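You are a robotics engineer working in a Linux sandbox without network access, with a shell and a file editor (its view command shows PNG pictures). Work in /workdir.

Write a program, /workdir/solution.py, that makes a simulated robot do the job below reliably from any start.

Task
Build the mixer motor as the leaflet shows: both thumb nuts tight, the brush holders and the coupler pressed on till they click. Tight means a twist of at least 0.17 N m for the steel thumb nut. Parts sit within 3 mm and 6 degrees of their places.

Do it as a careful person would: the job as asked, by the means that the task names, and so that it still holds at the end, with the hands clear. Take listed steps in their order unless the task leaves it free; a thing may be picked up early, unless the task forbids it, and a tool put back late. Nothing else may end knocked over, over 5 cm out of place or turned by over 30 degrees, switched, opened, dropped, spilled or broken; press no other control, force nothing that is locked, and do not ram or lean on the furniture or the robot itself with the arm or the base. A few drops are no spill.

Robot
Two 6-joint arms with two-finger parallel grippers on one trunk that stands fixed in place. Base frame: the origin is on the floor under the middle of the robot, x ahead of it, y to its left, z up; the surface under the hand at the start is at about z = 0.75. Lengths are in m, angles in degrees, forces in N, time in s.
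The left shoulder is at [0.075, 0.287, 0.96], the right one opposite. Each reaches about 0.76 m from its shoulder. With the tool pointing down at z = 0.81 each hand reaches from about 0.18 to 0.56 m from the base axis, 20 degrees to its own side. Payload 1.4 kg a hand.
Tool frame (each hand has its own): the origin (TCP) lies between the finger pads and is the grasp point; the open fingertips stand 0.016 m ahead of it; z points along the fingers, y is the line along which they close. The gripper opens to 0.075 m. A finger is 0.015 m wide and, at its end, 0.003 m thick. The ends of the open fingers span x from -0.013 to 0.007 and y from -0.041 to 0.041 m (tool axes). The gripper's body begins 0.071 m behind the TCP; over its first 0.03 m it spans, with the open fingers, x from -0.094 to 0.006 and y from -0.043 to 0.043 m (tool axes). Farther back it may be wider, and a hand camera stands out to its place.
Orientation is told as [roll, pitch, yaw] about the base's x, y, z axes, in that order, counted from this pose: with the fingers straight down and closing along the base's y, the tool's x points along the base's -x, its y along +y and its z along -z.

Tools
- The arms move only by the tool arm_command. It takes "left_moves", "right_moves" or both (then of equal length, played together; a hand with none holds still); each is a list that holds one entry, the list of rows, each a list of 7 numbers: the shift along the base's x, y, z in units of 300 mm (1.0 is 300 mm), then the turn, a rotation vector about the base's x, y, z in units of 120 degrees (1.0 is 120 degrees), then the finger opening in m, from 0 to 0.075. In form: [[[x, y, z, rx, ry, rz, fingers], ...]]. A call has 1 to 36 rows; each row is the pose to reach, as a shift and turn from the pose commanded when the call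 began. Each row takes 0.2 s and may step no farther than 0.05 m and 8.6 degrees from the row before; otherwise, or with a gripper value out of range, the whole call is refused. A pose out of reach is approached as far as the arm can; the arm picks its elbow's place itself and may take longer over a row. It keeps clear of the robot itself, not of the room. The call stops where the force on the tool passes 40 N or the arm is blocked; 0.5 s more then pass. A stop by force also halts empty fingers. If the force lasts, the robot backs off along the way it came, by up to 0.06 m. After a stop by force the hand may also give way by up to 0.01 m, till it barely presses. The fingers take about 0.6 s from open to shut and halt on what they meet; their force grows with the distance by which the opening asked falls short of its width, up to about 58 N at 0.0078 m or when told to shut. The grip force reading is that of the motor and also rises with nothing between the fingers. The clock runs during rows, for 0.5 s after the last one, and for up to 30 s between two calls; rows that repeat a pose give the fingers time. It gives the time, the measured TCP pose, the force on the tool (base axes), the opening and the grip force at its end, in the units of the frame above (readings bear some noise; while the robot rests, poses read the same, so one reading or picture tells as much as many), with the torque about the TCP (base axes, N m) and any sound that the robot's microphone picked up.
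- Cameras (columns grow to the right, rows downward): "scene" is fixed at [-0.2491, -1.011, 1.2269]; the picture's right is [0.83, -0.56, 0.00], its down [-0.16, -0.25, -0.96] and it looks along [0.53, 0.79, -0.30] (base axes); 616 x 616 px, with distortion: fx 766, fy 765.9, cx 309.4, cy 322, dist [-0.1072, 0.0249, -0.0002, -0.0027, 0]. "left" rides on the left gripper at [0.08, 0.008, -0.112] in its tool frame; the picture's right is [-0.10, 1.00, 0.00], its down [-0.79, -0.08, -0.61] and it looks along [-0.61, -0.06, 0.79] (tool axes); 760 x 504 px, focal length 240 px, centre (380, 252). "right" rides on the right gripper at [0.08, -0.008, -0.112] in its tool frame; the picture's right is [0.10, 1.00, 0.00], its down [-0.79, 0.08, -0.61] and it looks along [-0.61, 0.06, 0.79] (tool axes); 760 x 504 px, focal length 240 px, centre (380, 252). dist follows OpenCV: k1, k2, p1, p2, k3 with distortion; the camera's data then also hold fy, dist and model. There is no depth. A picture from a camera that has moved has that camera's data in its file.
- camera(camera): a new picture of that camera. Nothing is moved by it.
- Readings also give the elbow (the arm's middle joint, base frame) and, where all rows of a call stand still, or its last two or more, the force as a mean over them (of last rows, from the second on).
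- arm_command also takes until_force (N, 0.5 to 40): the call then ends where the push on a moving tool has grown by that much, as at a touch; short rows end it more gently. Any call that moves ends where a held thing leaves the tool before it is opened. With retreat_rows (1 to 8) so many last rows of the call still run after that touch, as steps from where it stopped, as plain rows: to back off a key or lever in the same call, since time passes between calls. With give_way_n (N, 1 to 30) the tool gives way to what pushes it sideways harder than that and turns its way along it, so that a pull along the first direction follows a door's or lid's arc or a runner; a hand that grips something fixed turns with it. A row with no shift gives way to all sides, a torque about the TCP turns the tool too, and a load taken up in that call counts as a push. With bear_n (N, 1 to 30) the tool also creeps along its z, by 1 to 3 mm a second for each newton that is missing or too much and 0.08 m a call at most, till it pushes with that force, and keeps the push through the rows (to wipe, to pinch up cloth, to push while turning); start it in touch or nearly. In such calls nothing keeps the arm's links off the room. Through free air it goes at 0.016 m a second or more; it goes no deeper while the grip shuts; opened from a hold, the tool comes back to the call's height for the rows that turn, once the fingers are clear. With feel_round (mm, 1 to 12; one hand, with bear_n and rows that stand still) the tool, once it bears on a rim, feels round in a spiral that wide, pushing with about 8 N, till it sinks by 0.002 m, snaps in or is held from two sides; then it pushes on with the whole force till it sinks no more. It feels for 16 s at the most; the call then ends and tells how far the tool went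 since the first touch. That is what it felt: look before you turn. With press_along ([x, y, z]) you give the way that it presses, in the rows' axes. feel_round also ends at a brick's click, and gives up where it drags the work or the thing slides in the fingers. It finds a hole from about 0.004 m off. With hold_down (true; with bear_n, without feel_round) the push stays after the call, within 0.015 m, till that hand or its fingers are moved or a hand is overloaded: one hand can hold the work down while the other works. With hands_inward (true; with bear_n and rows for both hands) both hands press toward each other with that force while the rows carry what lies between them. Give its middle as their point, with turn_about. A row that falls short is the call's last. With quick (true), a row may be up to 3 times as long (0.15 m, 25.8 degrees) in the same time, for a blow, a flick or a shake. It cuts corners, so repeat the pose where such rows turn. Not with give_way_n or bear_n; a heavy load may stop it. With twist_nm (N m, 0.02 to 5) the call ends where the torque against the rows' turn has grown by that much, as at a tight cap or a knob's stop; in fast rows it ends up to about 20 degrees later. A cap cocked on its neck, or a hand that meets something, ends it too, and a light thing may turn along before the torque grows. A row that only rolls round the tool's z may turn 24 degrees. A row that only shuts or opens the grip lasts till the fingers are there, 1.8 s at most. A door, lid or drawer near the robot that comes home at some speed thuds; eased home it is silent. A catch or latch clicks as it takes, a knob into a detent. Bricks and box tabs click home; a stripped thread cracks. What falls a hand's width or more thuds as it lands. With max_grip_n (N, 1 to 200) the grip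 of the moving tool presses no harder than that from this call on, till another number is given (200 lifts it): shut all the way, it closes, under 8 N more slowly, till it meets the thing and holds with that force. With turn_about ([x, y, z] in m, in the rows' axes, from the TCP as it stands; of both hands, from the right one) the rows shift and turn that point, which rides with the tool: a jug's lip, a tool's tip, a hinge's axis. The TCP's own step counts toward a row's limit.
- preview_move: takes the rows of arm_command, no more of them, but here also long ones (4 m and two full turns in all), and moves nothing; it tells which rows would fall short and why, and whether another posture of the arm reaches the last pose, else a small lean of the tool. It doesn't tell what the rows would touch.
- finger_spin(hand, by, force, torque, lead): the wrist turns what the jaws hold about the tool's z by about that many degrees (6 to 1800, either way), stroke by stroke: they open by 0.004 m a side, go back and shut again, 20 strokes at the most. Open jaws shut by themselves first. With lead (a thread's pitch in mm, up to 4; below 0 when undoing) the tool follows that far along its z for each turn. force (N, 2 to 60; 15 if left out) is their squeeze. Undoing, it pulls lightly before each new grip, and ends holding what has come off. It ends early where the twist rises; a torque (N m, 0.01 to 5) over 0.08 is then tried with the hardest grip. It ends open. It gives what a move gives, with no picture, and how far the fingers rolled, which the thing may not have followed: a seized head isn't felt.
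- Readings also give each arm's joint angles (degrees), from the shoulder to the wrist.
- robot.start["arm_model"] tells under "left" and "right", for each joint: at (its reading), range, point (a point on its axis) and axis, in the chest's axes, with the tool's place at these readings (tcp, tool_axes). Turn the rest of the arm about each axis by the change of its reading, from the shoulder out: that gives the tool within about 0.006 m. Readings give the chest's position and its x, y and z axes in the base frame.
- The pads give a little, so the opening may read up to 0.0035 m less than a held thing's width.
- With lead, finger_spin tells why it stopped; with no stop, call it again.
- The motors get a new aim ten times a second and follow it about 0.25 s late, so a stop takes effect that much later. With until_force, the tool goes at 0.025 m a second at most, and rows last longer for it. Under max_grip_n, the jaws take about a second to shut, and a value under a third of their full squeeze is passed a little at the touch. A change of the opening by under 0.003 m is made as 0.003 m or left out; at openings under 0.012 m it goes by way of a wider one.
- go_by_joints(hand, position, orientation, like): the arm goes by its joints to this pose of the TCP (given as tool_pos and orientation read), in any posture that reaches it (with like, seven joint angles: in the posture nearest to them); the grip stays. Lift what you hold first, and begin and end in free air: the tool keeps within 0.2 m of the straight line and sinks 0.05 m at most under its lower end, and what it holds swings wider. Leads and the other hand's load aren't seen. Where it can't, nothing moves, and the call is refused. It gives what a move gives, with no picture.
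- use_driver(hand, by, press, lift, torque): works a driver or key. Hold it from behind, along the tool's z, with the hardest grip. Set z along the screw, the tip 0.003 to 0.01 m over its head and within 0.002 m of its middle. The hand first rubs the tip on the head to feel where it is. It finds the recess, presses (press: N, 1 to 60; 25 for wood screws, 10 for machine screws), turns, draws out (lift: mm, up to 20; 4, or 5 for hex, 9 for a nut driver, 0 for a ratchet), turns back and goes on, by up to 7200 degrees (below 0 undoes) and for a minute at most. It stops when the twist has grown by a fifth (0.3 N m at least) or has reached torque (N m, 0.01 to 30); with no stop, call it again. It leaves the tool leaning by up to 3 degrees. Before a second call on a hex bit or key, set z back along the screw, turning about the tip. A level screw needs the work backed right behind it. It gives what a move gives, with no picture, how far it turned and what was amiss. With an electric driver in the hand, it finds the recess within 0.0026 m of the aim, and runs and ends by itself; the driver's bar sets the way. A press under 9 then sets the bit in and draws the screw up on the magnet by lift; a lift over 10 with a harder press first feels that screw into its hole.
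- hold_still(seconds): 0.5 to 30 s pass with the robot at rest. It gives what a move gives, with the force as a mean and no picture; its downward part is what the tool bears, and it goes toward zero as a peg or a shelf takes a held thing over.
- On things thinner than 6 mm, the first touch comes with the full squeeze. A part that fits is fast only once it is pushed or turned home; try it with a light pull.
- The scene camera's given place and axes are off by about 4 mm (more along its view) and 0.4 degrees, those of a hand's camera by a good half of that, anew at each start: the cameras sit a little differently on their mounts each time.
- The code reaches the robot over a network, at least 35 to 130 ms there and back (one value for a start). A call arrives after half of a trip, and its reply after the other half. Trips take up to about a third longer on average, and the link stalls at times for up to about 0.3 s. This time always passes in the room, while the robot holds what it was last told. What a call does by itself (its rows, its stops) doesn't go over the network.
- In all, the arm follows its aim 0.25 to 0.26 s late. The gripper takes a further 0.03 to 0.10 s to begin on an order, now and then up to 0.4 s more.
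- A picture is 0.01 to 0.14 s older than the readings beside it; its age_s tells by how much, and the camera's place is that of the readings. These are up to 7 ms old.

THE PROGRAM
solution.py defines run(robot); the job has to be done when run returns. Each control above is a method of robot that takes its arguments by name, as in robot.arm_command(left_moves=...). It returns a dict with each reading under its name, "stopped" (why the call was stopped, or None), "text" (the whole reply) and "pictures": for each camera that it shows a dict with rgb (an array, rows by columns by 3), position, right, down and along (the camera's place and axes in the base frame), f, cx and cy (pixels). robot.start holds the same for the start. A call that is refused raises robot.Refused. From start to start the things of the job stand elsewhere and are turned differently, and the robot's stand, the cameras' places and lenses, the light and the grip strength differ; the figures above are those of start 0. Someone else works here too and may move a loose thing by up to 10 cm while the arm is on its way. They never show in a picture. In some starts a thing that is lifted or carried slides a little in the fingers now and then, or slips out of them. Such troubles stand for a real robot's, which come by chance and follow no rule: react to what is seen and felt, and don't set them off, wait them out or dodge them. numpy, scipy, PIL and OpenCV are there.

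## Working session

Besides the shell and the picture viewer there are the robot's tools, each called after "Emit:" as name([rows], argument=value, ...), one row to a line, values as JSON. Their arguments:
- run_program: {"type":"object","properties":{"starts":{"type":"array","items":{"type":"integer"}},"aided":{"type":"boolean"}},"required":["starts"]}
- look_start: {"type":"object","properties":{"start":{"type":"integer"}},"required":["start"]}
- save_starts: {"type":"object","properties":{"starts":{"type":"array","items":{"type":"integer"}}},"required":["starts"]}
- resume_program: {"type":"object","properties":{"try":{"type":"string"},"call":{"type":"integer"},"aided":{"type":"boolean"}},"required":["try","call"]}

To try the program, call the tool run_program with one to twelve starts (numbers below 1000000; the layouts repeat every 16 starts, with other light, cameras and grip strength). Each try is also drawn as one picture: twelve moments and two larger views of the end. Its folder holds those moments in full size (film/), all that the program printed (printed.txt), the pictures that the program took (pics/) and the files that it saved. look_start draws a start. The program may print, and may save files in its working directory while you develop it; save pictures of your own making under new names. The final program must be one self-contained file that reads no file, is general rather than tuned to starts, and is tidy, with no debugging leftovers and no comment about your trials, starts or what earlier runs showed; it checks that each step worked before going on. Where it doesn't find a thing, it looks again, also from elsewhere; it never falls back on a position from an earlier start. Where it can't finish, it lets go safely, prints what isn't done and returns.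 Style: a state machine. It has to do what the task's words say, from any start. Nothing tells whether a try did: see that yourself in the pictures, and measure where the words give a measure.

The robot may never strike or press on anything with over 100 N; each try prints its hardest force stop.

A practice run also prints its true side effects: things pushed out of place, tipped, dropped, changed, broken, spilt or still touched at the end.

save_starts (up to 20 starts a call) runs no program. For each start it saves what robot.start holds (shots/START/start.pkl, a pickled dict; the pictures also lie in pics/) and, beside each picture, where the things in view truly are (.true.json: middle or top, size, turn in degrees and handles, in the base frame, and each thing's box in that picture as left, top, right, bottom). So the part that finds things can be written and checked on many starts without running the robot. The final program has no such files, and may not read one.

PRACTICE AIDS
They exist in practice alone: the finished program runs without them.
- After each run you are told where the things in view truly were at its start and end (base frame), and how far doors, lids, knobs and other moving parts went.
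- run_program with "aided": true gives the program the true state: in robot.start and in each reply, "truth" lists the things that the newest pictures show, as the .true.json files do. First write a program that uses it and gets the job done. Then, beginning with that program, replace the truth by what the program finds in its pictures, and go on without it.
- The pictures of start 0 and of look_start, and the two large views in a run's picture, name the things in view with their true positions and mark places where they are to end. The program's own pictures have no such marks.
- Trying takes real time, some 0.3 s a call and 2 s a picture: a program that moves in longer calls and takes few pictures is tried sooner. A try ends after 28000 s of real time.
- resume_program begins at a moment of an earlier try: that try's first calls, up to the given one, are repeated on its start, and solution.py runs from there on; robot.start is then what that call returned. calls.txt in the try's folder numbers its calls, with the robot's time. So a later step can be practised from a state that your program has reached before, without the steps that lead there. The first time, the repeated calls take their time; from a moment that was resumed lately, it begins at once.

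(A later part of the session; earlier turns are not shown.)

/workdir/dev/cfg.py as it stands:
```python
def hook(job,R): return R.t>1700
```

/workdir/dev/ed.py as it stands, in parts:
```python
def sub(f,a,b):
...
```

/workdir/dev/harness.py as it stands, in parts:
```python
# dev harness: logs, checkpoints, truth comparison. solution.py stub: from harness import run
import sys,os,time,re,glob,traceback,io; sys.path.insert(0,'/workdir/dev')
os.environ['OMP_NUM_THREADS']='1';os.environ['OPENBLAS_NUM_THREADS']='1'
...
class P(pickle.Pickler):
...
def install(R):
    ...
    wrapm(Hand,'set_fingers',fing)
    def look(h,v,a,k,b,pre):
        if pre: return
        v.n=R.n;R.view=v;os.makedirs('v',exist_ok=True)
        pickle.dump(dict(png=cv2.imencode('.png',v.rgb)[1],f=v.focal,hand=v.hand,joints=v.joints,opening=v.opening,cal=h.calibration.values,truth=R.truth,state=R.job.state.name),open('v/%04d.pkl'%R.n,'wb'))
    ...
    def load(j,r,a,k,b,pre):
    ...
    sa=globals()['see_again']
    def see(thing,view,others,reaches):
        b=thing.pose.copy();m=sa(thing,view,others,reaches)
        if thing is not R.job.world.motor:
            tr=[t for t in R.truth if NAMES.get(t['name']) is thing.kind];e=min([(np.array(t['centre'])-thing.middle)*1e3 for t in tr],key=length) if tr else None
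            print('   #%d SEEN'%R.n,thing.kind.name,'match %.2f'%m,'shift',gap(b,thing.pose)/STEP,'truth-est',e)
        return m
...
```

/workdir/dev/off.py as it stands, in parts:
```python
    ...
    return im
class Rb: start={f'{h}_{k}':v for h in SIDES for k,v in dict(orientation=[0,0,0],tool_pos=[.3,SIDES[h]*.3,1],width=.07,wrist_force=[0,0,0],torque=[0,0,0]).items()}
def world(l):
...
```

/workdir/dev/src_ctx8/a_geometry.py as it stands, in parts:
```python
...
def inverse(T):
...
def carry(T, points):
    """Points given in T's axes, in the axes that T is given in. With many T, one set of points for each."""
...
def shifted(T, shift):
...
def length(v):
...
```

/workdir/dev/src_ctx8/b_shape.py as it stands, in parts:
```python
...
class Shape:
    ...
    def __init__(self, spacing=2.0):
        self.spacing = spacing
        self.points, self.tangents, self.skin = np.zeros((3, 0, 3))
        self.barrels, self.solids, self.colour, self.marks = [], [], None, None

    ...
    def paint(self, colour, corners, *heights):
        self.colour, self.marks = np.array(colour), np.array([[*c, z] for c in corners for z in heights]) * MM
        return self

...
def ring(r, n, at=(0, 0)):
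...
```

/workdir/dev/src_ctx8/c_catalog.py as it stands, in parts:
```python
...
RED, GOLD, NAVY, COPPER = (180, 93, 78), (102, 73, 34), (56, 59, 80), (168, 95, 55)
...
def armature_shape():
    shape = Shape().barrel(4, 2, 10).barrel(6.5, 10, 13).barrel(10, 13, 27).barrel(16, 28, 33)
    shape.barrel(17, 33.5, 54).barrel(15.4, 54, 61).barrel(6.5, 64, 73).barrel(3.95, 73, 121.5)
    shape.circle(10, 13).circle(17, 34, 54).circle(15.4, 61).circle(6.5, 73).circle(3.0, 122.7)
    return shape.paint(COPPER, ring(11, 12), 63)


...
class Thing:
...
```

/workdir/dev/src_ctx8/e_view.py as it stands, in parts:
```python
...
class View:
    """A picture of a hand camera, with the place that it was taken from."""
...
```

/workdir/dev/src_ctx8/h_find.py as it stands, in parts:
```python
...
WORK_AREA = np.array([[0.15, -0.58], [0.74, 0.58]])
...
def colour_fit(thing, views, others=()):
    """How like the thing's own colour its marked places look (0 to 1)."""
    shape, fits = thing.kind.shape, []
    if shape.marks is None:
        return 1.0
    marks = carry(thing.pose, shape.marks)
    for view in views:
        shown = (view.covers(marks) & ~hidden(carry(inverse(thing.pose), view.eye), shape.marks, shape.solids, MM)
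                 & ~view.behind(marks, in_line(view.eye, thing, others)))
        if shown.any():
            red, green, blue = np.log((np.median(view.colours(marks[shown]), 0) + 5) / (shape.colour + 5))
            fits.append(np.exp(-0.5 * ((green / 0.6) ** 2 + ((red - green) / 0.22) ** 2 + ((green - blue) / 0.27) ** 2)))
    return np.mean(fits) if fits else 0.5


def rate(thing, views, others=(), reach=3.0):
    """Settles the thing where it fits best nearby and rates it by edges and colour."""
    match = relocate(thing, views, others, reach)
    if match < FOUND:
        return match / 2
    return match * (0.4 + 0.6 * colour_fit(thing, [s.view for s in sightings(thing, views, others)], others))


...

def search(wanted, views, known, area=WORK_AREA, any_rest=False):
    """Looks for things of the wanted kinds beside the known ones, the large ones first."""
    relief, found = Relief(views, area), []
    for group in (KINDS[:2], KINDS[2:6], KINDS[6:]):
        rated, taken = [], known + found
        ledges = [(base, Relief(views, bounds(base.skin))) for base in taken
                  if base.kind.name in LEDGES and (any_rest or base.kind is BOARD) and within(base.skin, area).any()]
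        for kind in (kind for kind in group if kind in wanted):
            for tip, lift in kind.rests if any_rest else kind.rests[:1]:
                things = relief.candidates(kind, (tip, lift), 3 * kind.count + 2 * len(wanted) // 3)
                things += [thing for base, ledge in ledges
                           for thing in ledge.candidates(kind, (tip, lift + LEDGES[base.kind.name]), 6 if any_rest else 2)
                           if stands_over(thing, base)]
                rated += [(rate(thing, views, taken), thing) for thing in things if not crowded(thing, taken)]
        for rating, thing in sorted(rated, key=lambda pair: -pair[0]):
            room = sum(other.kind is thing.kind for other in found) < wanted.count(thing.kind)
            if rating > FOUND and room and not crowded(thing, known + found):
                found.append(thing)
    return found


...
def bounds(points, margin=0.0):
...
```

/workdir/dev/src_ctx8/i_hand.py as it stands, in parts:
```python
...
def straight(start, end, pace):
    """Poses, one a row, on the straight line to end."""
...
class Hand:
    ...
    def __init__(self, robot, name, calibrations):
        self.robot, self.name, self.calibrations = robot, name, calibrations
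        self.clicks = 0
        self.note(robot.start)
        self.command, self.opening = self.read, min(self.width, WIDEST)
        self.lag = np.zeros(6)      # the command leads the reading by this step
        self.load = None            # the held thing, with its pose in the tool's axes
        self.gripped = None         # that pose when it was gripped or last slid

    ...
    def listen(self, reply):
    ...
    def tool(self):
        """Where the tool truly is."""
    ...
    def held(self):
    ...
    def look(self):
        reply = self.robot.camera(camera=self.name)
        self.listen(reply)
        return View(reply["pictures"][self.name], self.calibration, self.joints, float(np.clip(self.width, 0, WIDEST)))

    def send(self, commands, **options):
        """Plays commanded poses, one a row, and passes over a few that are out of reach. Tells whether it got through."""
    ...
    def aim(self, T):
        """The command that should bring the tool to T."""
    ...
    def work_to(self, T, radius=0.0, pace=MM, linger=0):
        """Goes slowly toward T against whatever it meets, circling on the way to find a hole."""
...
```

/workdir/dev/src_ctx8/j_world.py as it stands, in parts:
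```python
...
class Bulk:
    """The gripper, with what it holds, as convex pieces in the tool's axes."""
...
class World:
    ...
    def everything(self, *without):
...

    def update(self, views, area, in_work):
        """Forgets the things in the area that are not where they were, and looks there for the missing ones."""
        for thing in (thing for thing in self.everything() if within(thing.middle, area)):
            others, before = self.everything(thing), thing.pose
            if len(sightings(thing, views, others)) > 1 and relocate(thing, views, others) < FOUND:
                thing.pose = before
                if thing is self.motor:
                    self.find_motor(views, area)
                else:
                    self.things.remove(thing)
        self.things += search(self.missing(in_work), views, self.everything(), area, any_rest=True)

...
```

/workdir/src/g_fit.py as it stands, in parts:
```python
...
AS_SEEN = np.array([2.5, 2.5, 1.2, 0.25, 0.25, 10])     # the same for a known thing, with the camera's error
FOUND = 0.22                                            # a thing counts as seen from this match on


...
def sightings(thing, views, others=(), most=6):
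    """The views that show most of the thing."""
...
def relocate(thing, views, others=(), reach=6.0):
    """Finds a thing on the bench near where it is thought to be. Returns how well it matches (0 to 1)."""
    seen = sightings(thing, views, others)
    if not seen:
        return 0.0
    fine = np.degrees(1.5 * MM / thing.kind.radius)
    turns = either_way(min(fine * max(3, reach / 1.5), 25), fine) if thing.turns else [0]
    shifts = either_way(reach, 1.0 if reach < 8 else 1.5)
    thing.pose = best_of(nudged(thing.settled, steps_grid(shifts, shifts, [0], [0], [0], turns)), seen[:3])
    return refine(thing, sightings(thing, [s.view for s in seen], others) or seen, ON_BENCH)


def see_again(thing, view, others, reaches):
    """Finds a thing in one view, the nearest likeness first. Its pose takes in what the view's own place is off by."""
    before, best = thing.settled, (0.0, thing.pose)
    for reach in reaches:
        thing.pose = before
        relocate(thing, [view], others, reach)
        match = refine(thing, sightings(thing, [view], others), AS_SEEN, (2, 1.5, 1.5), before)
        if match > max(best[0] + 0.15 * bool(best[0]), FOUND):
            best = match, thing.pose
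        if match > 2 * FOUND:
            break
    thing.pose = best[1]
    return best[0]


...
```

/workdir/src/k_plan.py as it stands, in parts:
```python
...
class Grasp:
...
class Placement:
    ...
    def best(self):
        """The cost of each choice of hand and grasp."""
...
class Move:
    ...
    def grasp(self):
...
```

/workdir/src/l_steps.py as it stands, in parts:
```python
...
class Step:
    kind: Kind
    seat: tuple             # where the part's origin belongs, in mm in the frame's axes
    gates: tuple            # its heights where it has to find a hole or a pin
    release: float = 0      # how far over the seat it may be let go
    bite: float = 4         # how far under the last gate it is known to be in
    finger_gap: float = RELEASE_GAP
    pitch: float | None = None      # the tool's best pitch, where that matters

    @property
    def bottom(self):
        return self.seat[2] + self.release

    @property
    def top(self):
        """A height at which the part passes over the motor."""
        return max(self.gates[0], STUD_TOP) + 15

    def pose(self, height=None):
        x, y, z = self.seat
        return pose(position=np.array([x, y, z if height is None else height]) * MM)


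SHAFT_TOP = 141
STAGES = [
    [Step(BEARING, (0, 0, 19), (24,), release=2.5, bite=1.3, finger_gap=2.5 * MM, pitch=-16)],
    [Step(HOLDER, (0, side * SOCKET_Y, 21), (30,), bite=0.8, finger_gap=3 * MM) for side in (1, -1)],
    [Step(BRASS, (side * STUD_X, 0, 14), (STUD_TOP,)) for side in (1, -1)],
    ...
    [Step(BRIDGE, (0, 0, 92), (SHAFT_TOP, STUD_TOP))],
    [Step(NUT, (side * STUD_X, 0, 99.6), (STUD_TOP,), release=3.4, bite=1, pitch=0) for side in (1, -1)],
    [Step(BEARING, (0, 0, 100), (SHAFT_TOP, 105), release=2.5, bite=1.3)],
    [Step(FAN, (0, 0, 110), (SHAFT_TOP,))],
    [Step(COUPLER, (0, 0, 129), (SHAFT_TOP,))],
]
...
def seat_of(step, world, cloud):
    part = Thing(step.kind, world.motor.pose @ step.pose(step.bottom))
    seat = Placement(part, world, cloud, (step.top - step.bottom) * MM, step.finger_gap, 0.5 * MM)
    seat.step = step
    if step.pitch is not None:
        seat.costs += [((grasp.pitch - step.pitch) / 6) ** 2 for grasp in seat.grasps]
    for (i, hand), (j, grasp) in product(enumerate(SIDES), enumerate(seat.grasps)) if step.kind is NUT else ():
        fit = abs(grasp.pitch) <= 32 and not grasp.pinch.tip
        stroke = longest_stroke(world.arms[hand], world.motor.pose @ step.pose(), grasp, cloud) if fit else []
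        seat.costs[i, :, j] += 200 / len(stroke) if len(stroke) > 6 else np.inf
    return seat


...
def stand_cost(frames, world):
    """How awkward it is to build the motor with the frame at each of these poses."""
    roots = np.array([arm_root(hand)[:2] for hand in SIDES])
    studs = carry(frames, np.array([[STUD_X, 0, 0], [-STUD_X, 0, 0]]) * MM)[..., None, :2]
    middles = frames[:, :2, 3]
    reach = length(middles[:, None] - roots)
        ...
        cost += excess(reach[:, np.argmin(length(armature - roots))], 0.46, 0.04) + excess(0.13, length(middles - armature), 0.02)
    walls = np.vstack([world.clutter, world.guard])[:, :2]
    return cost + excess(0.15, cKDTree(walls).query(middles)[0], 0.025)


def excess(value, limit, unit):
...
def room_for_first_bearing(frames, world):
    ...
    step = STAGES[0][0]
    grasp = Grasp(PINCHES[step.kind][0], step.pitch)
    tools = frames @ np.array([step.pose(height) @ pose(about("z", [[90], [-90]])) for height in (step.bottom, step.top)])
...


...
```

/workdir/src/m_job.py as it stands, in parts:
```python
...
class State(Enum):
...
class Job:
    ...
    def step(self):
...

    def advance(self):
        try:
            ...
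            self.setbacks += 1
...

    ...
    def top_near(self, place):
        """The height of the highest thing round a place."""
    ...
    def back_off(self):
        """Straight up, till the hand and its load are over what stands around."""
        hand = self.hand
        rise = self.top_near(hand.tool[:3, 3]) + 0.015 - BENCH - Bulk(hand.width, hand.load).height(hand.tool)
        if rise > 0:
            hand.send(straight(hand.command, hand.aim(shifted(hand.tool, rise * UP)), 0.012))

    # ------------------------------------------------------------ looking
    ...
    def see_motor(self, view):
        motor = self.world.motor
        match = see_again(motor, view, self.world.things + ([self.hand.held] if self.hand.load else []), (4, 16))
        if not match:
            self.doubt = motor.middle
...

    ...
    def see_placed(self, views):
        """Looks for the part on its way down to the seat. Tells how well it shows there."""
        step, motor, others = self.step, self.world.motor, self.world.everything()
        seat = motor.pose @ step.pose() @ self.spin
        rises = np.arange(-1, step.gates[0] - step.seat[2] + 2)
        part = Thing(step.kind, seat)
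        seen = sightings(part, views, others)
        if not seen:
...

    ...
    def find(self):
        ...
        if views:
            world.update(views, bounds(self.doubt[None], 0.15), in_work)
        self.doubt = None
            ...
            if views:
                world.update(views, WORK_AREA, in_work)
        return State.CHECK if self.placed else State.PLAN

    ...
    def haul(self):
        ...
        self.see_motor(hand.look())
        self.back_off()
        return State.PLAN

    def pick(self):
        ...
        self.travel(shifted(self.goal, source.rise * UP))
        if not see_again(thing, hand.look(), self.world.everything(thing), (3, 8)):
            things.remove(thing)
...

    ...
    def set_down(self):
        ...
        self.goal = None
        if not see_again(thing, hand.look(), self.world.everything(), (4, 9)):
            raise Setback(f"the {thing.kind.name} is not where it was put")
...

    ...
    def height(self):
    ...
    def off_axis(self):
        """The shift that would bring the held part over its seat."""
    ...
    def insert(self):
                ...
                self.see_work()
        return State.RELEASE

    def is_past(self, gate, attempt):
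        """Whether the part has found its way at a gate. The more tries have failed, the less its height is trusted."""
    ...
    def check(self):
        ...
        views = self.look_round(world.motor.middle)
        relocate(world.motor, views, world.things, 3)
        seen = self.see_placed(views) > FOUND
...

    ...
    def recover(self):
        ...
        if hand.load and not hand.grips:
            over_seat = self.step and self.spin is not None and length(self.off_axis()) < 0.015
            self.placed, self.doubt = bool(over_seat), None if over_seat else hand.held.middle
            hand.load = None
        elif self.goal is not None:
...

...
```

```bash
cd /workdir; cat > /tmp/e2.py <<'E'
import sys; sys.path.insert(0,'/workdir/dev')
from ed import sub
# pitch preference
sub('src/l_steps.py',"    pitch: float | None = None      # the tool's best pitch, where that matters\n","    pitch: tuple = (0, np.inf)      # the tool's best pitch, and how much more or less does little harm\n")
sub('src/l_steps.py',"pitch=-16)","pitch=(-16, 6))")
sub('src/l_steps.py',"bite=1, pitch=0)","bite=1, pitch=(0, 6))")
sub('src/l_steps.py',"bite=0.8, finger_gap=3 * MM)","bite=0.8, finger_gap=3 * MM, pitch=(0, 12))")
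sub('src/l_steps.py',"(0, 0, 129), (SHAFT_TOP,))","(0, 0, 129), (SHAFT_TOP,), pitch=(-4, 12))")
sub('src/l_steps.py',"    if step.pitch is not None:\n        seat.costs += [((grasp.pitch - step.pitch) / 6) ** 2 for grasp in seat.grasps]\n","    seat.costs += [((grasp.pitch - step.pitch[0]) / step.pitch[1]) ** 2 for grasp in seat.grasps]\n")
sub('src/l_steps.py',"Grasp(PINCHES[step.kind][0], step.pitch)","Grasp(PINCHES[step.kind][0], step.pitch[0])")
sub('src/l_steps.py',"    walls = np.vstack([world.clutter, world.guard])[:, :2]\n    return cost + excess(0.15, cKDTree(walls).query(middles)[0], 0.025)","    walls = np.vstack([world.clutter, world.guard])[:, :2]\n    return cost + excess(0.15, cKDTree(walls).query(middles)[0], 0.025) + excess(0.34, middles[:, 0], 0.025)")
# armature
sub('src/c_catalog.py',"return shape.paint(COPPER, ring(11, 12), 63)","return shape.paint(COPPER, ring(11, 12), 61).paint(COPPER, ring(15.4, 12), 57.5).paint(COPPER, ring(10, 12), 20)")
sub('src/b_shape.py',"self.barrels, self.solids, self.colour, self.marks = [], [], None, None","self.barrels, self.solids, self.colour = [], [], None")
sub('src/b_shape.py',"self.points, self.tangents, self.skin = np.zeros((3, 0, 3))","self.points, self.tangents, self.skin, self.marks = np.zeros((4, 0, 3))")
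sub('src/b_shape.py',"        self.colour, self.marks = np.array(colour), np.array([[*c, z] for c in corners for z in heights]) * MM\n","        self.colour = np.array(colour)\n        self.marks = np.vstack([self.marks, np.array([[*c, z] for c in corners for z in heights]) * MM])\n")
sub('src/h_find.py',"if shape.marks is None:","if shape.colour is None:")
sub('src/g_fit.py',"fine = np.degrees(1.5 * MM / thing.kind.radius)","fine = np.degrees(1.5 * MM / length((thing.skin - thing.middle)[:, :2]).max())")
# leniency
sub('src/g_fit.py',"FOUND = 0.22                                            # a thing counts as seen from this match on\n","FOUND, FAINT = 0.22, 0.14                               # how well a thing that is seen matches, and one that may be\n")
sub('src/g_fit.py',"def see_again(thing, view, others, reaches):","def see_again(thing, view, others, reaches, least):")
sub('src/g_fit.py',"if match > max(best[0] + 0.15 * bool(best[0]), FOUND):","if match > (best[0] + 0.15 if best[0] else least):")
sub('src/h_find.py',"    if match < FOUND:\n        return match / 2\n","    if match < FAINT:\n        return 0.0\n")
sub('src/h_find.py',"area=WORK_AREA, any_rest=False):","area=WORK_AREA, any_rest=False, least=FOUND):")
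sub('src/h_find.py',"if rating > FOUND and room","if rating > least and room")
sub('src/j_world.py','''    def update(self, views, area, in_work):''','''    def update(self, views, area, in_work, least):''')
sub('src/j_world.py','''            if len(sightings(thing, views, others)) > 1 and relocate(thing, views, others) < FOUND:
''','''            near = [view for view in views if length(view.eye - thing.middle) < 0.32]
            if len(sightings(thing, near, others)) > 1 and relocate(thing, near, others) < (FAINT + least) / 2:
''')
sub('src/j_world.py',"area, any_rest=True)","area, True, least)")
sub('src/m_job.py',"world.update(views, bounds(self.doubt[None], 0.15), in_work)","world.update(views, bounds(self.doubt[None], 0.15), in_work, FOUND)")
sub('src/m_job.py',"world.update(views, WORK_AREA, in_work)","world.update(views, WORK_AREA, in_work, self.least_match)")
sub('src/m_job.py','''    def advance(self):''','''    @property
    def least_match(self):
        """The more often things have gone wrong, the fainter the likeness that is followed up."""
        return max(FOUND - 0.02 * self.setbacks, FAINT)

    def advance(self):''')
sub('src/m_job.py','''        motor = self.world.motor
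        match = see_again(motor, view, self.world.things + ([self.hand.held] if self.hand.load else []), (4, 16))
''','''        motor, part = self.world.motor, [self.hand.held] if self.hand.load else [self.seated] if self.placed else []
        match = see_again(motor, view, self.world.things + part, (4, 16), self.least_match)
''')
sub('src/m_job.py','''    @property
    def least_match''','''    @property
    def seated(self):
        """The part in work as it will sit on the motor."""
        return Thing(self.step.kind, self.world.motor.pose @ self.step.pose() @ self.spin)

    @property
    def least_match''')
sub('src/m_job.py','''        step, motor, others = self.step, self.world.motor, self.world.everything()
        seat = motor.pose @ step.pose() @ self.spin
        rises = np.arange(-1, step.gates[0] - step.seat[2] + 2)
        part = Thing(step.kind, seat)
''','''        step, motor, others, part = self.step, self.world.motor, self.world.everything(), self.seated
        seat, rises = part.pose, np.arange(-1, step.gates[0] - step.seat[2] + 2)
''')
sub('src/m_job.py',"self.world.everything(thing), (3, 8)):","self.world.everything(thing), (3, 8), self.least_match):")
sub('src/m_job.py',"self.world.everything(), (4, 9)):","self.world.everything(), (4, 9), self.least_match):")
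sub('src/m_job.py',"relocate(world.motor, views, world.things, 3)","relocate(world.motor, views, world.things + [self.seated], 3)")
sub('dev/harness.py',"    def see(thing,view,others,reaches):\n        b=thing.pose.copy();m=sa(thing,view,others,reaches)","    def see(thing,view,others,reaches,least):\n        b=thing.pose.copy();m=sa(thing,view,others,reaches,least)")
# rest before a picture
sub('src/i_hand.py','''        self.command, self.opening = self.read, min(self.width, WIDEST)
''','''        self.lens = carry(inverse(self.read), robot.start["pictures"][name]["position"])
        self.command, self.opening = self.read, min(self.width, WIDEST)
''')
sub('src/i_hand.py','''        reply = self.robot.camera(camera=self.name)
        self.listen(reply)
        return View(reply["pictures"][self.name], self.calibration,''','''        """A picture, taken once the hand has come to rest."""
        for _ in range(3):
            reply = self.robot.camera(camera=self.name)
            self.listen(reply)
            picture = reply["pictures"][self.name]
            if length(picture["position"] - carry(self.read, self.lens)) < MM:
                break
            self.send(self.command[None])
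        return View(picture, self.calibration,''')
# stuck
sub('src/m_job.py','''        """Straight up, till the hand and its load are over what stands around."""
        hand = self.hand
        rise = self.top_near(hand.tool[:3, 3]) + 0.015 - BENCH - Bulk(hand.width, hand.load).height(hand.tool)
        if rise > 0:
            hand.send(straight(hand.command, hand.aim(shifted(hand.tool, rise * UP)), 0.012))
''','''        """Straight up, till the hand and its load are over what stands around. Tells whether they came free."""
        hand, start = self.hand, self.hand.tool
        rise = self.top_near(start[:3, 3]) + 0.015 - BENCH - Bulk(hand.width, hand.load).height(start)
        if rise > 0:
            hand.work_to(shifted(start, 0.022 * UP), pace=0.008)
            if hand.load and gap(start, hand.tool)[2] < 0.01:
                hand.work_to(start, pace=0.008)
                return False
            hand.work_to(shifted(start, max(rise, 0.022) * UP), pace=0.012)
        return True
''')
sub('src/m_job.py','''            over_seat = self.step and self.spin is not None and length(self.off_axis()) < 0.015
            self.placed, self.doubt = bool(over_seat), None if over_seat else hand.held.middle
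''','''            self.placed, self.doubt = over_seat, None if over_seat else hand.held.middle
''')
sub('src/m_job.py','''            return State.RELEASE
        if hand.load and not hand.grips:''','''            return State.RELEASE
        over_seat = bool(hand.load and self.step and self.spin is not None and length(self.off_axis()) < 0.015)
        if hand.load and not hand.grips:''')
sub('src/m_job.py','''        self.back_off()
        return State.FIND
''','''        return State.RELEASE if not self.back_off() and over_seat else State.FIND
''')
sub('dev/off.py',"class Rb: start={f'{h}_{k}':v for h in SIDES for k,v in dict(orientation=[0,0,0],tool_pos=[.3,SIDES[h]*.3,1],width=.07,wrist_force=[0,0,0],torque=[0,0,0]).items()}","class Rb: start={f'{h}_{k}':v for h in SIDES for k,v in dict(orientation=[0,0,0],tool_pos=[.3,SIDES[h]*.3,1],width=.07,wrist_force=[0,0,0],torque=[0,0,0]).items()}|dict(pictures={h:dict(position=np.zeros(3)) for h in SIDES})")
sub('dev/harness.py',"        v.n=R.n;R.view=v;","        if R.n>b+1: print('   #%d UNSETTLED look'%R.n,R.n-b)\n        v.n=R.n;R.view=v;")
sub('dev/harness.py',"    def look(h,v,a,k,b,pre):\n        if pre: return\n","    def look(h,v,a,k,b,pre):\n        if pre: return R.n\n")
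E
python3 /tmp/e2.py; python3 - <<'E'
import pickle,glob,numpy as np
for f in sorted(glob.glob('/workdir/shots/*/start.pkl'))[:3]:
    s=pickle.load(open(f,'rb'));print(f,{k:(type(v['position']),v['position']) for k,v in s['pictures'].items()},s['left_tool_pos'])
E
python3 dev/t6.py 15 > /tmp/o1 2>&1 & python3 dev/t6.py 4 >/tmp/o2 2>&1; wait; cat /tmp/o1 /tmp/o2
```

```text
/workdir/shots/0/start.pkl {'scene': (<class 'numpy.ndarray'>, array([-0.2491, -1.011 ,  1.2269])), 'right': (<class 'numpy.ndarray'>, array([ 0.2267, -0.1391,  1.1236])), 'left': (<class 'numpy.ndarray'>, array([0.1817, 0.0833, 1.1254]))} [0.2619, 0.0751, 1.0134]
/workdir/shots/1/start.pkl {'scene': (<class 'numpy.ndarray'>, array([0.211 , 0.837 , 1.2081])), 'right': (<class 'numpy.ndarray'>, array([ 0.1891, -0.4586,  1.1219])), 'left': (<class 'numpy.ndarray'>, array([0.1753, 0.1049, 1.1257]))} [0.2557, 0.0967, 1.014]
/workdir/shots/10/start.pkl {'scene': (<class 'numpy.ndarray'>, array([0.2283, 0.7487, 1.2654])), 'right': (<class 'numpy.ndarray'>, array([ 0.2086, -0.1744,  1.1248])), 'left': (<class 'numpy.ndarray'>, array([0.1741, 0.1064, 1.1256]))} [0.2551, 0.0989, 1.014]
15 45s HAUL r [ 0.34 -0.15] 44>44|bea l0 6>|bea r-16 2|bru l0 16>|bru l56 12>|bru r0 1|bru l0 16>|bru l56 12>|bru r0 1|bra r0 1|bra r0 1|sta l4 4>|sta r0 0|arm r4 0|blu r0 1|blu r20 2|bri l0 4>|bri r0 0|thu r0 6 s210|thu l24 21>|thu r-4 16 s72|bea l24 3|fan l24 2|cou l-16 3
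4 19s sta r0 0>|bru l0 0>|HAUL r [ 0.41 -0.08] 88>112|bea l-16 3|bru l56 12>|bru r4 1|bru r24 19>|bru l56 13>|bru r4 2|bra r4 1|bra r24 2|sta r0 0|arm r12 0|blu r0 1|blu r20 2|bri l24 2|thu r0 8 s150|thu r0 9 s132|bea l-16 3|fan l20 1|cou l32 7>|cou r0 1
```

Emit:
run_program(starts=[48,49,50,51,52,53,54,58], aided=true)

```text
start 48: the program ran to its end; ended at 1539 s after 1105 calls; force stops 0; side effects: none; picture: runs/029_start48/film.png
truly, at the start (base frame, m): motor frame middle [0.485, 0.047, 0.804], turned -96.0 degrees; ball bearing middle [0.401, 0.122, 0.755], turned -180.0 degrees; ball bearing middle [0.455, -0.065, 0.755], turned 107.0 degrees; long brass pillar middle [0.404, -0.007, 0.769], turned -178.0 degrees; short blue pillar middle [0.454, -0.191, 0.76], turned 66.0 degrees; long brass pillar middle [0.342, -0.148, 0.769], turned 108.0 degrees; short blue pillar middle [0.314, -0.271, 0.76], turned -60.0 degrees; stator middle [0.366, 0.348, 0.766], turned 129.0 degrees; armature middle [0.5, -0.132, 0.811], turned 93.0 degrees; bearing bridge middle [0.484, 0.2, 0.756], turned 164.0 degrees; cooling fan middle [0.486, 0.377, 0.759], turned 145.0 degrees; brush holder middle [0.593, -0.06, 0.758], turned -5.0 degrees; steel thumb nut middle [0.417, -0.36, 0.757], turned 46.0 degrees; brush holder middle [0.435, -0.288, 0.758], turned 20.0 degrees; steel thumb nut middle [0.36, -0.049, 0.757], turned -161.0 degrees; black coupler middle [0.579, 0.05, 0.759], turned 145.0 degrees
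truly, at the end (base frame, m): motor frame middle [0.401, 0.042, 0.804], turned -120.0 degrees; stator middle [0.4, 0.042, 0.812], turned 60.0 degrees; bearing bridge middle [0.401, 0.043, 0.848], turned -121.0 degrees; cooling fan middle [0.401, 0.042, 0.869], turned 153.0 degrees; brush holder middle [0.425, 0.028, 0.783], turned -120.0 degrees; steel thumb nut middle [0.421, 0.077, 0.857], turned 106.0 degrees; brush holder middle [0.377, 0.056, 0.783], turned 60.0 degrees; steel thumb nut middle [0.381, 0.008, 0.857], turned -64.0 degrees; black coupler middle [0.401, 0.042, 0.888], turned -121.0 degrees
end State.END left 0 t 1539.5 calls 1105 real 2049

start 49: the program ran to its end; ended at 1556 s after 1085 calls; force stops 0; side effects: none; picture: runs/029_start49/film.png
truly, at the start (base frame, m): motor frame middle [0.529, -0.022, 0.804], turned 167.0 degrees; ball bearing middle [0.399, 0.271, 0.755], turned -171.0 degrees; ball bearing middle [0.581, 0.128, 0.755], turned -88.0 degrees; long brass pillar middle [0.619, -0.279, 0.769], turned 1.0 degrees; short blue pillar middle [0.408, -0.398, 0.76], turned -12.0 degrees; long brass pillar middle [0.429, -0.119, 0.769], turned 81.0 degrees; short blue pillar middle [0.402, -0.001, 0.76], turned 80.0 degrees; stator middle [0.474, 0.169, 0.766], turned -113.0 degrees; armature middle [0.467, -0.357, 0.811], turned 171.0 degrees; bearing bridge middle [0.427, 0.382, 0.756], turned 2.0 degrees; cooling fan middle [0.341, 0.041, 0.759], turned -66.0 degrees; brush holder middle [0.483, -0.269, 0.758], turned 138.0 degrees; steel thumb nut middle [0.446, -0.16, 0.757], turned 106.0 degrees; brush holder middle [0.6, -0.231, 0.758], turned -122.0 degrees; steel thumb nut middle [0.393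, -0.239, 0.757], turned -35.0 degrees; black coupler middle [0.592, 0.268, 0.759], turned -148.0 degrees
truly, at the end (base frame, m): motor frame middle [0.413, -0.082, 0.804], turned -171.0 degrees; ball bearing middle [0.412, -0.081, 0.774], turned 159.0 degrees; ball bearing middle [0.412, -0.081, 0.855], turned -125.0 degrees; long brass pillar middle [0.453, -0.075, 0.783], turned 8.0 degrees; short blue pillar middle [0.452, -0.075, 0.832], turned -1.0 degrees; long brass pillar middle [0.374, -0.088, 0.783], turned 60.0 degrees; short blue pillar middle [0.373, -0.088, 0.832], turned 97.0 degrees; stator middle [0.412, -0.081, 0.812], turned -171.0 degrees; armature middle [0.412, -0.082, 0.829], turned -164.0 degrees; bearing bridge middle [0.412, -0.082, 0.848], turned -172.0 degrees; cooling fan middle [0.412, -0.081, 0.869], turned -53.0 degrees; brush holder middle [0.418, -0.109, 0.783], turned -171.0 degrees; steel thumb nut middle [0.374, -0.088, 0.857], turned -122.0 degrees; brush holder middle [0.408, -0.054, 0.782], turned -171.0 degrees; steel thumb nut middle [0.452, -0.075, 0.857], turned 77.0 degrees; black coupler middle [0.412, -0.082, 0.888], turned 178.0 degrees
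end State.END left 0 t 1555.7 calls 1085 real 1971

start 50: the program ran to its end; ended at 1432 s after 922 calls; force stops 0; side effects: none; picture: runs/029_start50/film.png
truly, at the start (base frame, m): motor frame middle [0.41, 0.037, 0.804], turned -96.0 degrees; ball bearing middle [0.447, 0.344, 0.755], turned 143.0 degrees; ball bearing middle [0.234, -0.092, 0.755], turned -29.0 degrees; long brass pillar middle [0.486, 0.206, 0.769], turned -89.0 degrees; short blue pillar middle [0.334, 0.023, 0.76], turned 97.0 degrees; long brass pillar middle [0.254, -0.004, 0.769], turned -25.0 degrees; short blue pillar middle [0.272, -0.297, 0.76], turned 68.0 degrees; stator middle [0.236, 0.163, 0.766], turned 111.0 degrees; armature middle [0.374, -0.083, 0.811], turned -154.0 degrees; bearing bridge middle [0.402, 0.19, 0.756], turned 15.0 degrees; cooling fan middle [0.338, 0.374, 0.759], turned 93.0 degrees; brush holder middle [0.462, -0.356, 0.758], turned -41.0 degrees; steel thumb nut middle [0.495, 0.061, 0.757], turned -114.0 degrees; brush holder middle [0.368, -0.302, 0.758], turned -130.0 degrees; steel thumb nut middle [0.273, -0.172, 0.757], turned -178.0 degrees; black coupler middle [0.324, 0.29, 0.759], turned 113.0 degrees
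truly, at the end (base frame, m): motor frame middle [0.367, 0.047, 0.804], turned -122.0 degrees; ball bearing middle [0.367, 0.048, 0.774], turned 163.0 degrees; long brass pillar middle [0.389, 0.082, 0.783], turned -53.0 degrees; stator middle [0.367, 0.048, 0.812], turned 58.0 degrees; bearing bridge middle [0.367, 0.047, 0.848], turned 57.0 degrees; cooling fan middle [0.368, 0.048, 0.869], turned 86.0 degrees; brush holder middle [0.344, 0.062, 0.783], turned 58.0 degrees; steel thumb nut middle [0.346, 0.014, 0.857], turned 156.0 degrees; brush holder middle [0.391, 0.033, 0.782], turned -122.0 degrees; steel thumb nut middle [0.388, 0.081, 0.857], turned -178.0 degrees; black coupler middle [0.367, 0.048, 0.888], turned 110.0 degrees; peg board middle [0.445, -0.175, 0.761], turned -90.0 degrees
end State.END left 0 t 1431.5 calls 922 real 1841

start 51: the program ran to its end; ended at 1421 s after 948 calls; force stops 0; side effects: none; picture: runs/029_start51/film.png
truly, at the start (base frame, m): motor frame middle [0.455, -0.031, 0.804], turned -84.0 degrees; ball bearing middle [0.391, 0.082, 0.755], turned 142.0 degrees; ball bearing middle [0.324, 0.063, 0.755], turned -69.0 degrees; long brass pillar middle [0.565, -0.241, 0.769], turned 42.0 degrees; short blue pillar middle [0.323, -0.125, 0.76], turned -21.0 degrees; long brass pillar middle [0.279, -0.122, 0.769], turned -111.0 degrees; short blue pillar middle [0.536, 0.011, 0.76], turned -49.0 degrees; stator middle [0.34, -0.032, 0.766], turned -110.0 degrees; armature middle [0.321, -0.299, 0.811], turned 93.0 degrees; bearing bridge middle [0.407, 0.196, 0.756], turned 149.0 degrees; cooling fan middle [0.43, 0.321, 0.759], turned 113.0 degrees; brush holder middle [0.477,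 0.107, 0.758], turned 69.0 degrees; steel thumb nut middle [0.396, -0.23, 0.757], turned -135.0 degrees; brush holder middle [0.429, -0.138, 0.758], turned 128.0 degrees; steel thumb nut middle [0.484, -0.413, 0.757], turned 52.0 degrees; black coupler middle [0.28, 0.195, 0.759], turned 46.0 degrees
truly, at the end (base frame, m): motor frame middle [0.397, -0.032, 0.804], turned -62.0 degrees; ball bearing middle [0.396, -0.032, 0.855], turned 137.0 degrees; ball bearing middle [0.396, -0.032, 0.774], turned 118.0 degrees; long brass pillar middle [0.378, 0.004, 0.783], turned 82.0 degrees; short blue pillar middle [0.415, -0.067, 0.832], turned -25.0 degrees; long brass pillar middle [0.416, -0.067, 0.783], turned 163.0 degrees; short blue pillar middle [0.378, 0.004, 0.832], turned -8.0 degrees; stator middle [0.396, -0.032, 0.812], turned -62.0 degrees; armature middle [0.396, -0.033, 0.829], turned 43.0 degrees; bearing bridge middle [0.396, -0.033, 0.848], turned 118.0 degrees; cooling fan middle [0.396, -0.032, 0.869], turned 57.0 degrees; brush holder middle [0.421, -0.019, 0.782], turned 118.0 degrees; steel thumb nut middle [0.378, 0.004, 0.857], turned 7.0 degrees; brush holder middle [0.372, -0.045, 0.782], turned -62.0 degrees; steel thumb nut middle [0.416, -0.067, 0.857], turned -11.0 degrees; black coupler middle [0.396, -0.033, 0.888], turned 159.0 degrees
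end State.END left 0 t 1421.0 calls 948 real 1843

start 52: the program ran to its end; ended at 1337 s after 913 calls; force stops 0; side effects: none; picture: runs/029_start52/film.png
truly, at the start (base frame, m): motor frame middle [0.505, -0.095, 0.804], turned 88.0 degrees; ball bearing middle [0.422, 0.105, 0.755], turned 98.0 degrees; ball bearing middle [0.508, 0.088, 0.755], turned 171.0 degrees; long brass pillar middle [0.519, -0.25, 0.777], turned 62.0 degrees; short blue pillar middle [0.578, -0.342, 0.76], turned -109.0 degrees; long brass pillar middle [0.611, -0.177, 0.769], turned 140.0 degrees; short blue pillar middle [0.601, -0.267, 0.76], turned -141.0 degrees; stator middle [0.358, -0.116, 0.766], turned 29.0 degrees; armature middle [0.375, -0.289, 0.811], turned -117.0 degrees; bearing bridge middle [0.535, 0.281, 0.756], turned -14.0 degrees; cooling fan middle [0.56, 0.153, 0.759], turned 178.0 degrees; brush holder middle [0.6, -0.112, 0.758], turned -74.0 degrees; steel thumb nut middle [0.474, 0.025, 0.757], turned 165.0 degrees; brush holder middle [0.404, 0.019, 0.758], turned -154.0 degrees; steel thumb nut middle [0.415, -0.322, 0.757], turned 123.0 degrees; black coupler middle [0.587, 0.017, 0.759], turned -178.0 degrees
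truly, at the end (base frame, m): motor frame middle [0.388, -0.101, 0.804], turned 66.0 degrees; ball bearing middle [0.388, -0.101, 0.774], turned 137.0 degrees; ball bearing middle [0.388, -0.101, 0.855], turned 165.0 degrees; long brass pillar middle [0.404, -0.065, 0.783], turned 30.0 degrees; short blue pillar middle [0.404, -0.064, 0.832], turned 7.0 degrees; long brass pillar middle [0.373, -0.138, 0.783], turned 137.0 degrees; short blue pillar middle [0.372, -0.138, 0.832], turned 175.0 degrees; stator middle [0.388, -0.101, 0.812], turned -113.0 degrees; armature middle [0.388, -0.101, 0.829], turned -151.0 degrees; bearing bridge middle [0.388, -0.102, 0.848], turned -114.0 degrees; cooling fan middle [0.388, -0.101, 0.869], turned 158.0 degrees; brush holder middle [0.363, -0.09, 0.783], turned -113.0 degrees; steel thumb nut middle [0.372, -0.138, 0.857], turned -17.0 degrees; brush holder middle [0.414, -0.112, 0.782], turned 67.0 degrees; steel thumb nut middle [0.404, -0.065, 0.857], turned -104.0 degrees; black coupler middle [0.388, -0.101, 0.888], turned 179.0 degrees
end State.END left 0 t 1337.2 calls 913 real 1760

start 53: the program ran to its end; ended at 1528 s after 1137 calls; force stops 0; side effects: none; picture: runs/029_start53/film.png
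truly, at the start (base frame, m): motor frame middle [0.56, 0.125, 0.804], turned -179.0 degrees; ball bearing middle [0.56, 0.343, 0.755], turned 117.0 degrees; ball bearing middle [0.638, 0.009, 0.755], turned 16.0 degrees; long brass pillar middle [0.373, 0.0, 0.769], turned -147.0 degrees; short blue pillar middle [0.419, 0.029, 0.76], turned 110.0 degrees; long brass pillar middle [0.475, -0.273, 0.769], turned 160.0 degrees; short blue pillar middle [0.429, -0.277, 0.76], turned -160.0 degrees; stator middle [0.41, 0.267, 0.766], turned -104.0 degrees; armature middle [0.466, -0.112, 0.811], turned 115.0 degrees; bearing bridge middle [0.56, 0.256, 0.756], turned 88.0 degrees; cooling fan middle [0.551, 0.483, 0.759], turned 172.0 degrees; brush holder middle [0.641, 0.267, 0.758], turned 149.0 degrees; steel thumb nut middle [0.529, -0.039, 0.757], turned -139.0 degrees; brush holder middle [0.415, -0.191, 0.758], turned 86.0 degrees; steel thumb nut middle [0.656, -0.228, 0.757], turned -168.0 degrees; black coupler middle [0.513, 0.019, 0.759], turned -62.0 degrees
truly, at the end (base frame, m): motor frame middle [0.45, 0.143, 0.804], turned -173.0 degrees; ball bearing middle [0.45, 0.143, 0.855], turned -54.0 degrees; long brass pillar middle [0.41, 0.138, 0.783], turned -143.0 degrees; short blue pillar middle [0.489, 0.147, 0.832], turned -135.0 degrees; long brass pillar middle [0.49, 0.148, 0.783], turned 169.0 degrees; short blue pillar middle [0.41, 0.138, 0.832], turned -82.0 degrees; stator middle [0.45, 0.143, 0.812], turned -173.0 degrees; armature middle [0.45, 0.143, 0.83], turned 113.0 degrees; bearing bridge middle [0.449, 0.142, 0.848], turned 6.0 degrees; cooling fan middle [0.45, 0.143, 0.869], turned 155.0 degrees; brush holder middle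 [0.446, 0.17, 0.783], turned -173.0 degrees; steel thumb nut middle [0.489, 0.147, 0.857], turned -86.0 degrees; steel thumb nut middle [0.41, 0.138, 0.857], turned 70.0 degrees; black coupler middle [0.45, 0.143, 0.888], turned -33.0 degrees
end State.END left 0 t 1528.1 calls 1137 real 1901

start 54: the program ran to its end; ended at 1407 s after 943 calls; force stops 0; side effects: none; picture: runs/029_start54/film.png
truly, at the start (base frame, m): motor frame middle [0.601, 0.037, 0.804], turned 94.0 degrees; ball bearing middle [0.479, 0.414, 0.755], turned -59.0 degrees; ball bearing middle [0.524, 0.334, 0.755], turned -112.0 degrees; long brass pillar middle [0.478, 0.061, 0.769], turned -84.0 degrees; short blue pillar middle [0.476, -0.155, 0.76], turned -16.0 degrees; long brass pillar middle [0.509, -0.004, 0.769], turned -167.0 degrees; short blue pillar middle [0.644, -0.257, 0.76], turned 177.0 degrees; stator middle [0.558, 0.227, 0.766], turned -50.0 degrees; armature middle [0.429, -0.242, 0.811], turned -76.0 degrees; bearing bridge middle [0.388, 0.07, 0.756], turned 100.0 degrees; cooling fan middle [0.623, 0.329, 0.759], turned -83.0 degrees; brush holder middle [0.499, -0.226, 0.758], turned 150.0 degrees; steel thumb nut middle [0.521, -0.142, 0.757], turned 77.0 degrees; brush holder middle [0.374, -0.248, 0.758], turned -155.0 degrees; steel thumb nut middle [0.475, 0.114, 0.757], turned 156.0 degrees; black coupler middle [0.452, 0.186, 0.759], turned -156.0 degrees
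truly, at the end (base frame, m): motor frame middle [0.433, -0.052, 0.804], turned 119.0 degrees; ball bearing middle [0.433, -0.052, 0.774], turned 66.0 degrees; long brass pillar middle [0.453, -0.087, 0.783], turned -84.0 degrees; short blue pillar middle [0.452, -0.086, 0.832], turned -21.0 degrees; long brass pillar middle [0.414, -0.016, 0.783], turned -84.0 degrees; short blue pillar middle [0.413, -0.017, 0.832], turned -168.0 degrees; stator middle [0.433, -0.051, 0.812], turned -61.0 degrees; armature middle [0.433, -0.052, 0.829], turned -30.0 degrees; bearing bridge middle [0.433, -0.052, 0.848], turned 118.0 degrees; cooling fan middle [0.433, -0.052, 0.869], turned -121.0 degrees; brush holder middle [0.457, -0.038, 0.782], turned 119.0 degrees; steel thumb nut middle [0.413, -0.017, 0.857], turned -147.0 degrees; brush holder middle [0.408, -0.065, 0.782], turned 119.0 degrees; steel thumb nut middle [0.452, -0.087, 0.857], turned -167.0 degrees; black coupler middle [0.433, -0.052, 0.888], turned -52.0 degrees
end State.END left 0 t 1407.4 calls 943 real 1825

start 58: the program ran to its end; ended at 1702 s after 1341 calls; force stops 0; side effects: mx coupler is still touched; picture: runs/029_start58/film.png
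truly, at the start (base frame, m): motor frame middle [0.524, -0.036, 0.804], turned -95.0 degrees; ball bearing middle [0.359, -0.032, 0.755], turned 46.0 degrees; ball bearing middle [0.407, -0.25, 0.755], turned -153.0 degrees; long brass pillar middle [0.443, -0.056, 0.769], turned 112.0 degrees; short blue pillar middle [0.624, -0.318, 0.76], turned 142.0 degrees; long brass pillar middle [0.462, -0.185, 0.769], turned -164.0 degrees; short blue pillar middle [0.608, -0.054, 0.76], turned -127.0 degrees; stator middle [0.518, 0.242, 0.766], turned -148.0 degrees; armature middle [0.341, -0.265, 0.811], turned 119.0 degrees; bearing bridge middle [0.384, 0.049, 0.756], turned 152.0 degrees; cooling fan middle [0.583, 0.121, 0.759], turned -62.0 degrees; brush holder middle [0.468, 0.07, 0.758], turned -168.0 degrees; steel thumb nut middle [0.539, -0.451, 0.757], turned -70.0 degrees; brush holder middle [0.396, -0.107, 0.758], turned -114.0 degrees; steel thumb nut middle [0.492, -0.302, 0.757], turned 178.0 degrees; black coupler middle [0.358, 0.126, 0.759], turned 46.0 degrees
truly, at the end (base frame, m): motor frame middle [0.399, -0.106, 0.804], turned -134.0 degrees; ball bearing middle [0.399, -0.106, 0.774], turned 90.0 degrees; ball bearing middle [0.399, -0.106, 0.855], turned -152.0 degrees; long brass pillar middle [0.372, -0.134, 0.783], turned 111.0 degrees; short blue pillar middle [0.427, -0.076, 0.832], turned 154.0 degrees; long brass pillar middle [0.427, -0.076, 0.783], turned -160.0 degrees; short blue pillar middle [0.372, -0.134, 0.832], turned -122.0 degrees; stator middle [0.399, -0.106, 0.812], turned -134.0 degrees; armature middle [0.399, -0.106, 0.83], turned 121.0 degrees; bearing bridge middle [0.398, -0.106, 0.848], turned -134.0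 degrees; cooling fan middle [0.399, -0.107, 0.869], turned -129.0 degrees; brush holder middle [0.42, -0.125, 0.782], turned 46.0 degrees; steel thumb nut middle [0.372, -0.135, 0.857], turned 149.0 degrees; brush holder middle [0.379, -0.087, 0.783], turned -133.0 degrees; steel thumb nut middle [0.427, -0.077, 0.857], turned -61.0 degrees; black coupler middle [0.4, -0.107, 0.888], turned 49.0 degrees
end State.RELEASE left 1 t 1701.7 calls 1341 real 2124
```

```bash
cd /workdir; echo 'def hook(job,R): return R.t>2400' > dev/cfg.py
python3 dev/sum.py 029 | cut -c1-230; for d in runs/029_*; do echo $d $(grep -c UNSETTLED $d/out.txt) $(grep -c 'heard: \(snap\|click\)' $d/out.txt) $(grep -c '^== .* CHECK' $d/out.txt); done; du -sh runs; df -h /workdir | tail -1
```

```text
##### 029_start48 == #1102 FINISH t=1534 real=2046 cpu=71 
   #647 Setback in BRING: the left hand was stopped: SLIP <thumb nut left pitch 0 pinch 0>
   #650    #669 UPDATE lost [] found [('thumb nut', array([ 0.37, -0.04,  0.76]), (0, 0))] missing [] 
   #1102 The motor is built. 
##### 029_start49 == #1082 FINISH t=1549 real=1968 cpu=84 
   #59    #137 UPDATE lost [] found [('armature', array([ 0.47, -0.36,  0.81]), (0, 0))] missing [] 
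   #1082 The motor is built. 
##### 029_start50 == #919 FINISH t=1426 real=1838 cpu=80 
   #506 Setback in CHECK: the blue pillar is not on the motor <blue pillar right pitch 16 pinch 0>
   #522    #534 UPDATE lost [] found [('blue pillar', array([0.48, 0.08, 0.76]), (90, 7))] missing [] 
   #534 Setback in PICK: the thumb nut is not where it was <thumb nut left pitch 8 pinch 0>
   #540    #552 UPDATE lost [] found [('thumb nut', array([0.45, 0.02, 0.76]), (0, 0))] missing [] 
   #919 The motor is built. 
##### 029_start51 == #945 FINISH t=1415 real=1841 cpu=67 
   #103 Setback in HAUL: the right hand fell short <stator right pitch 0 pinch 0>
   #119 Setback in HAUL: the right hand fell short <stator right pitch 0 pinch 0>
   #945 The motor is built. 
##### 029_start52 == #910 FINISH t=1332 real=1758 cpu=66 
   #910 The motor is built. 
##### 029_start53 == #1133 FINISH t=1520 real=1897 cpu=68 
   #376 Setback in PICK: the left hand was stopped: SLIP <brass pillar left pitch 0 pinch 0>
   #383    #403 UPDATE lost [] found [('brass pillar', array([0.37, 0.  , 0.77]), (0, 0))] missing [] 
   #1133 The motor is built. 
##### 029_start54 == #940 FINISH t=1401 real=1822 cpu=71 
   #940 The motor is built. 
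##### 029_start58 == #1341 RELEASE t=1702 real=2124 cpu=77 
   #91    #181 UPDATE lost [] found [('blue pillar', array([ 0.61, -0.05,  0.76]), (0, 0))] missing [] 
   #702 Setback in PICK: the right hand fell short <stator right pitch 24 pinch 0>
   #749 Setback in RELEASE: the right hand fell short <stator right pitch 24 pinch 0>
runs/029_start48 69 3 1
runs/029_start49 65 3 0
runs/029_start50 41 3 1
runs/029_start51 54 3 0
runs/029_start52 46 3 0
runs/029_start53 78 3 0
runs/029_start54 37 3 0
runs/029_start58 98 3 1
8.2G	runs
/dev/vda        252G   11G   71G  14% /
```

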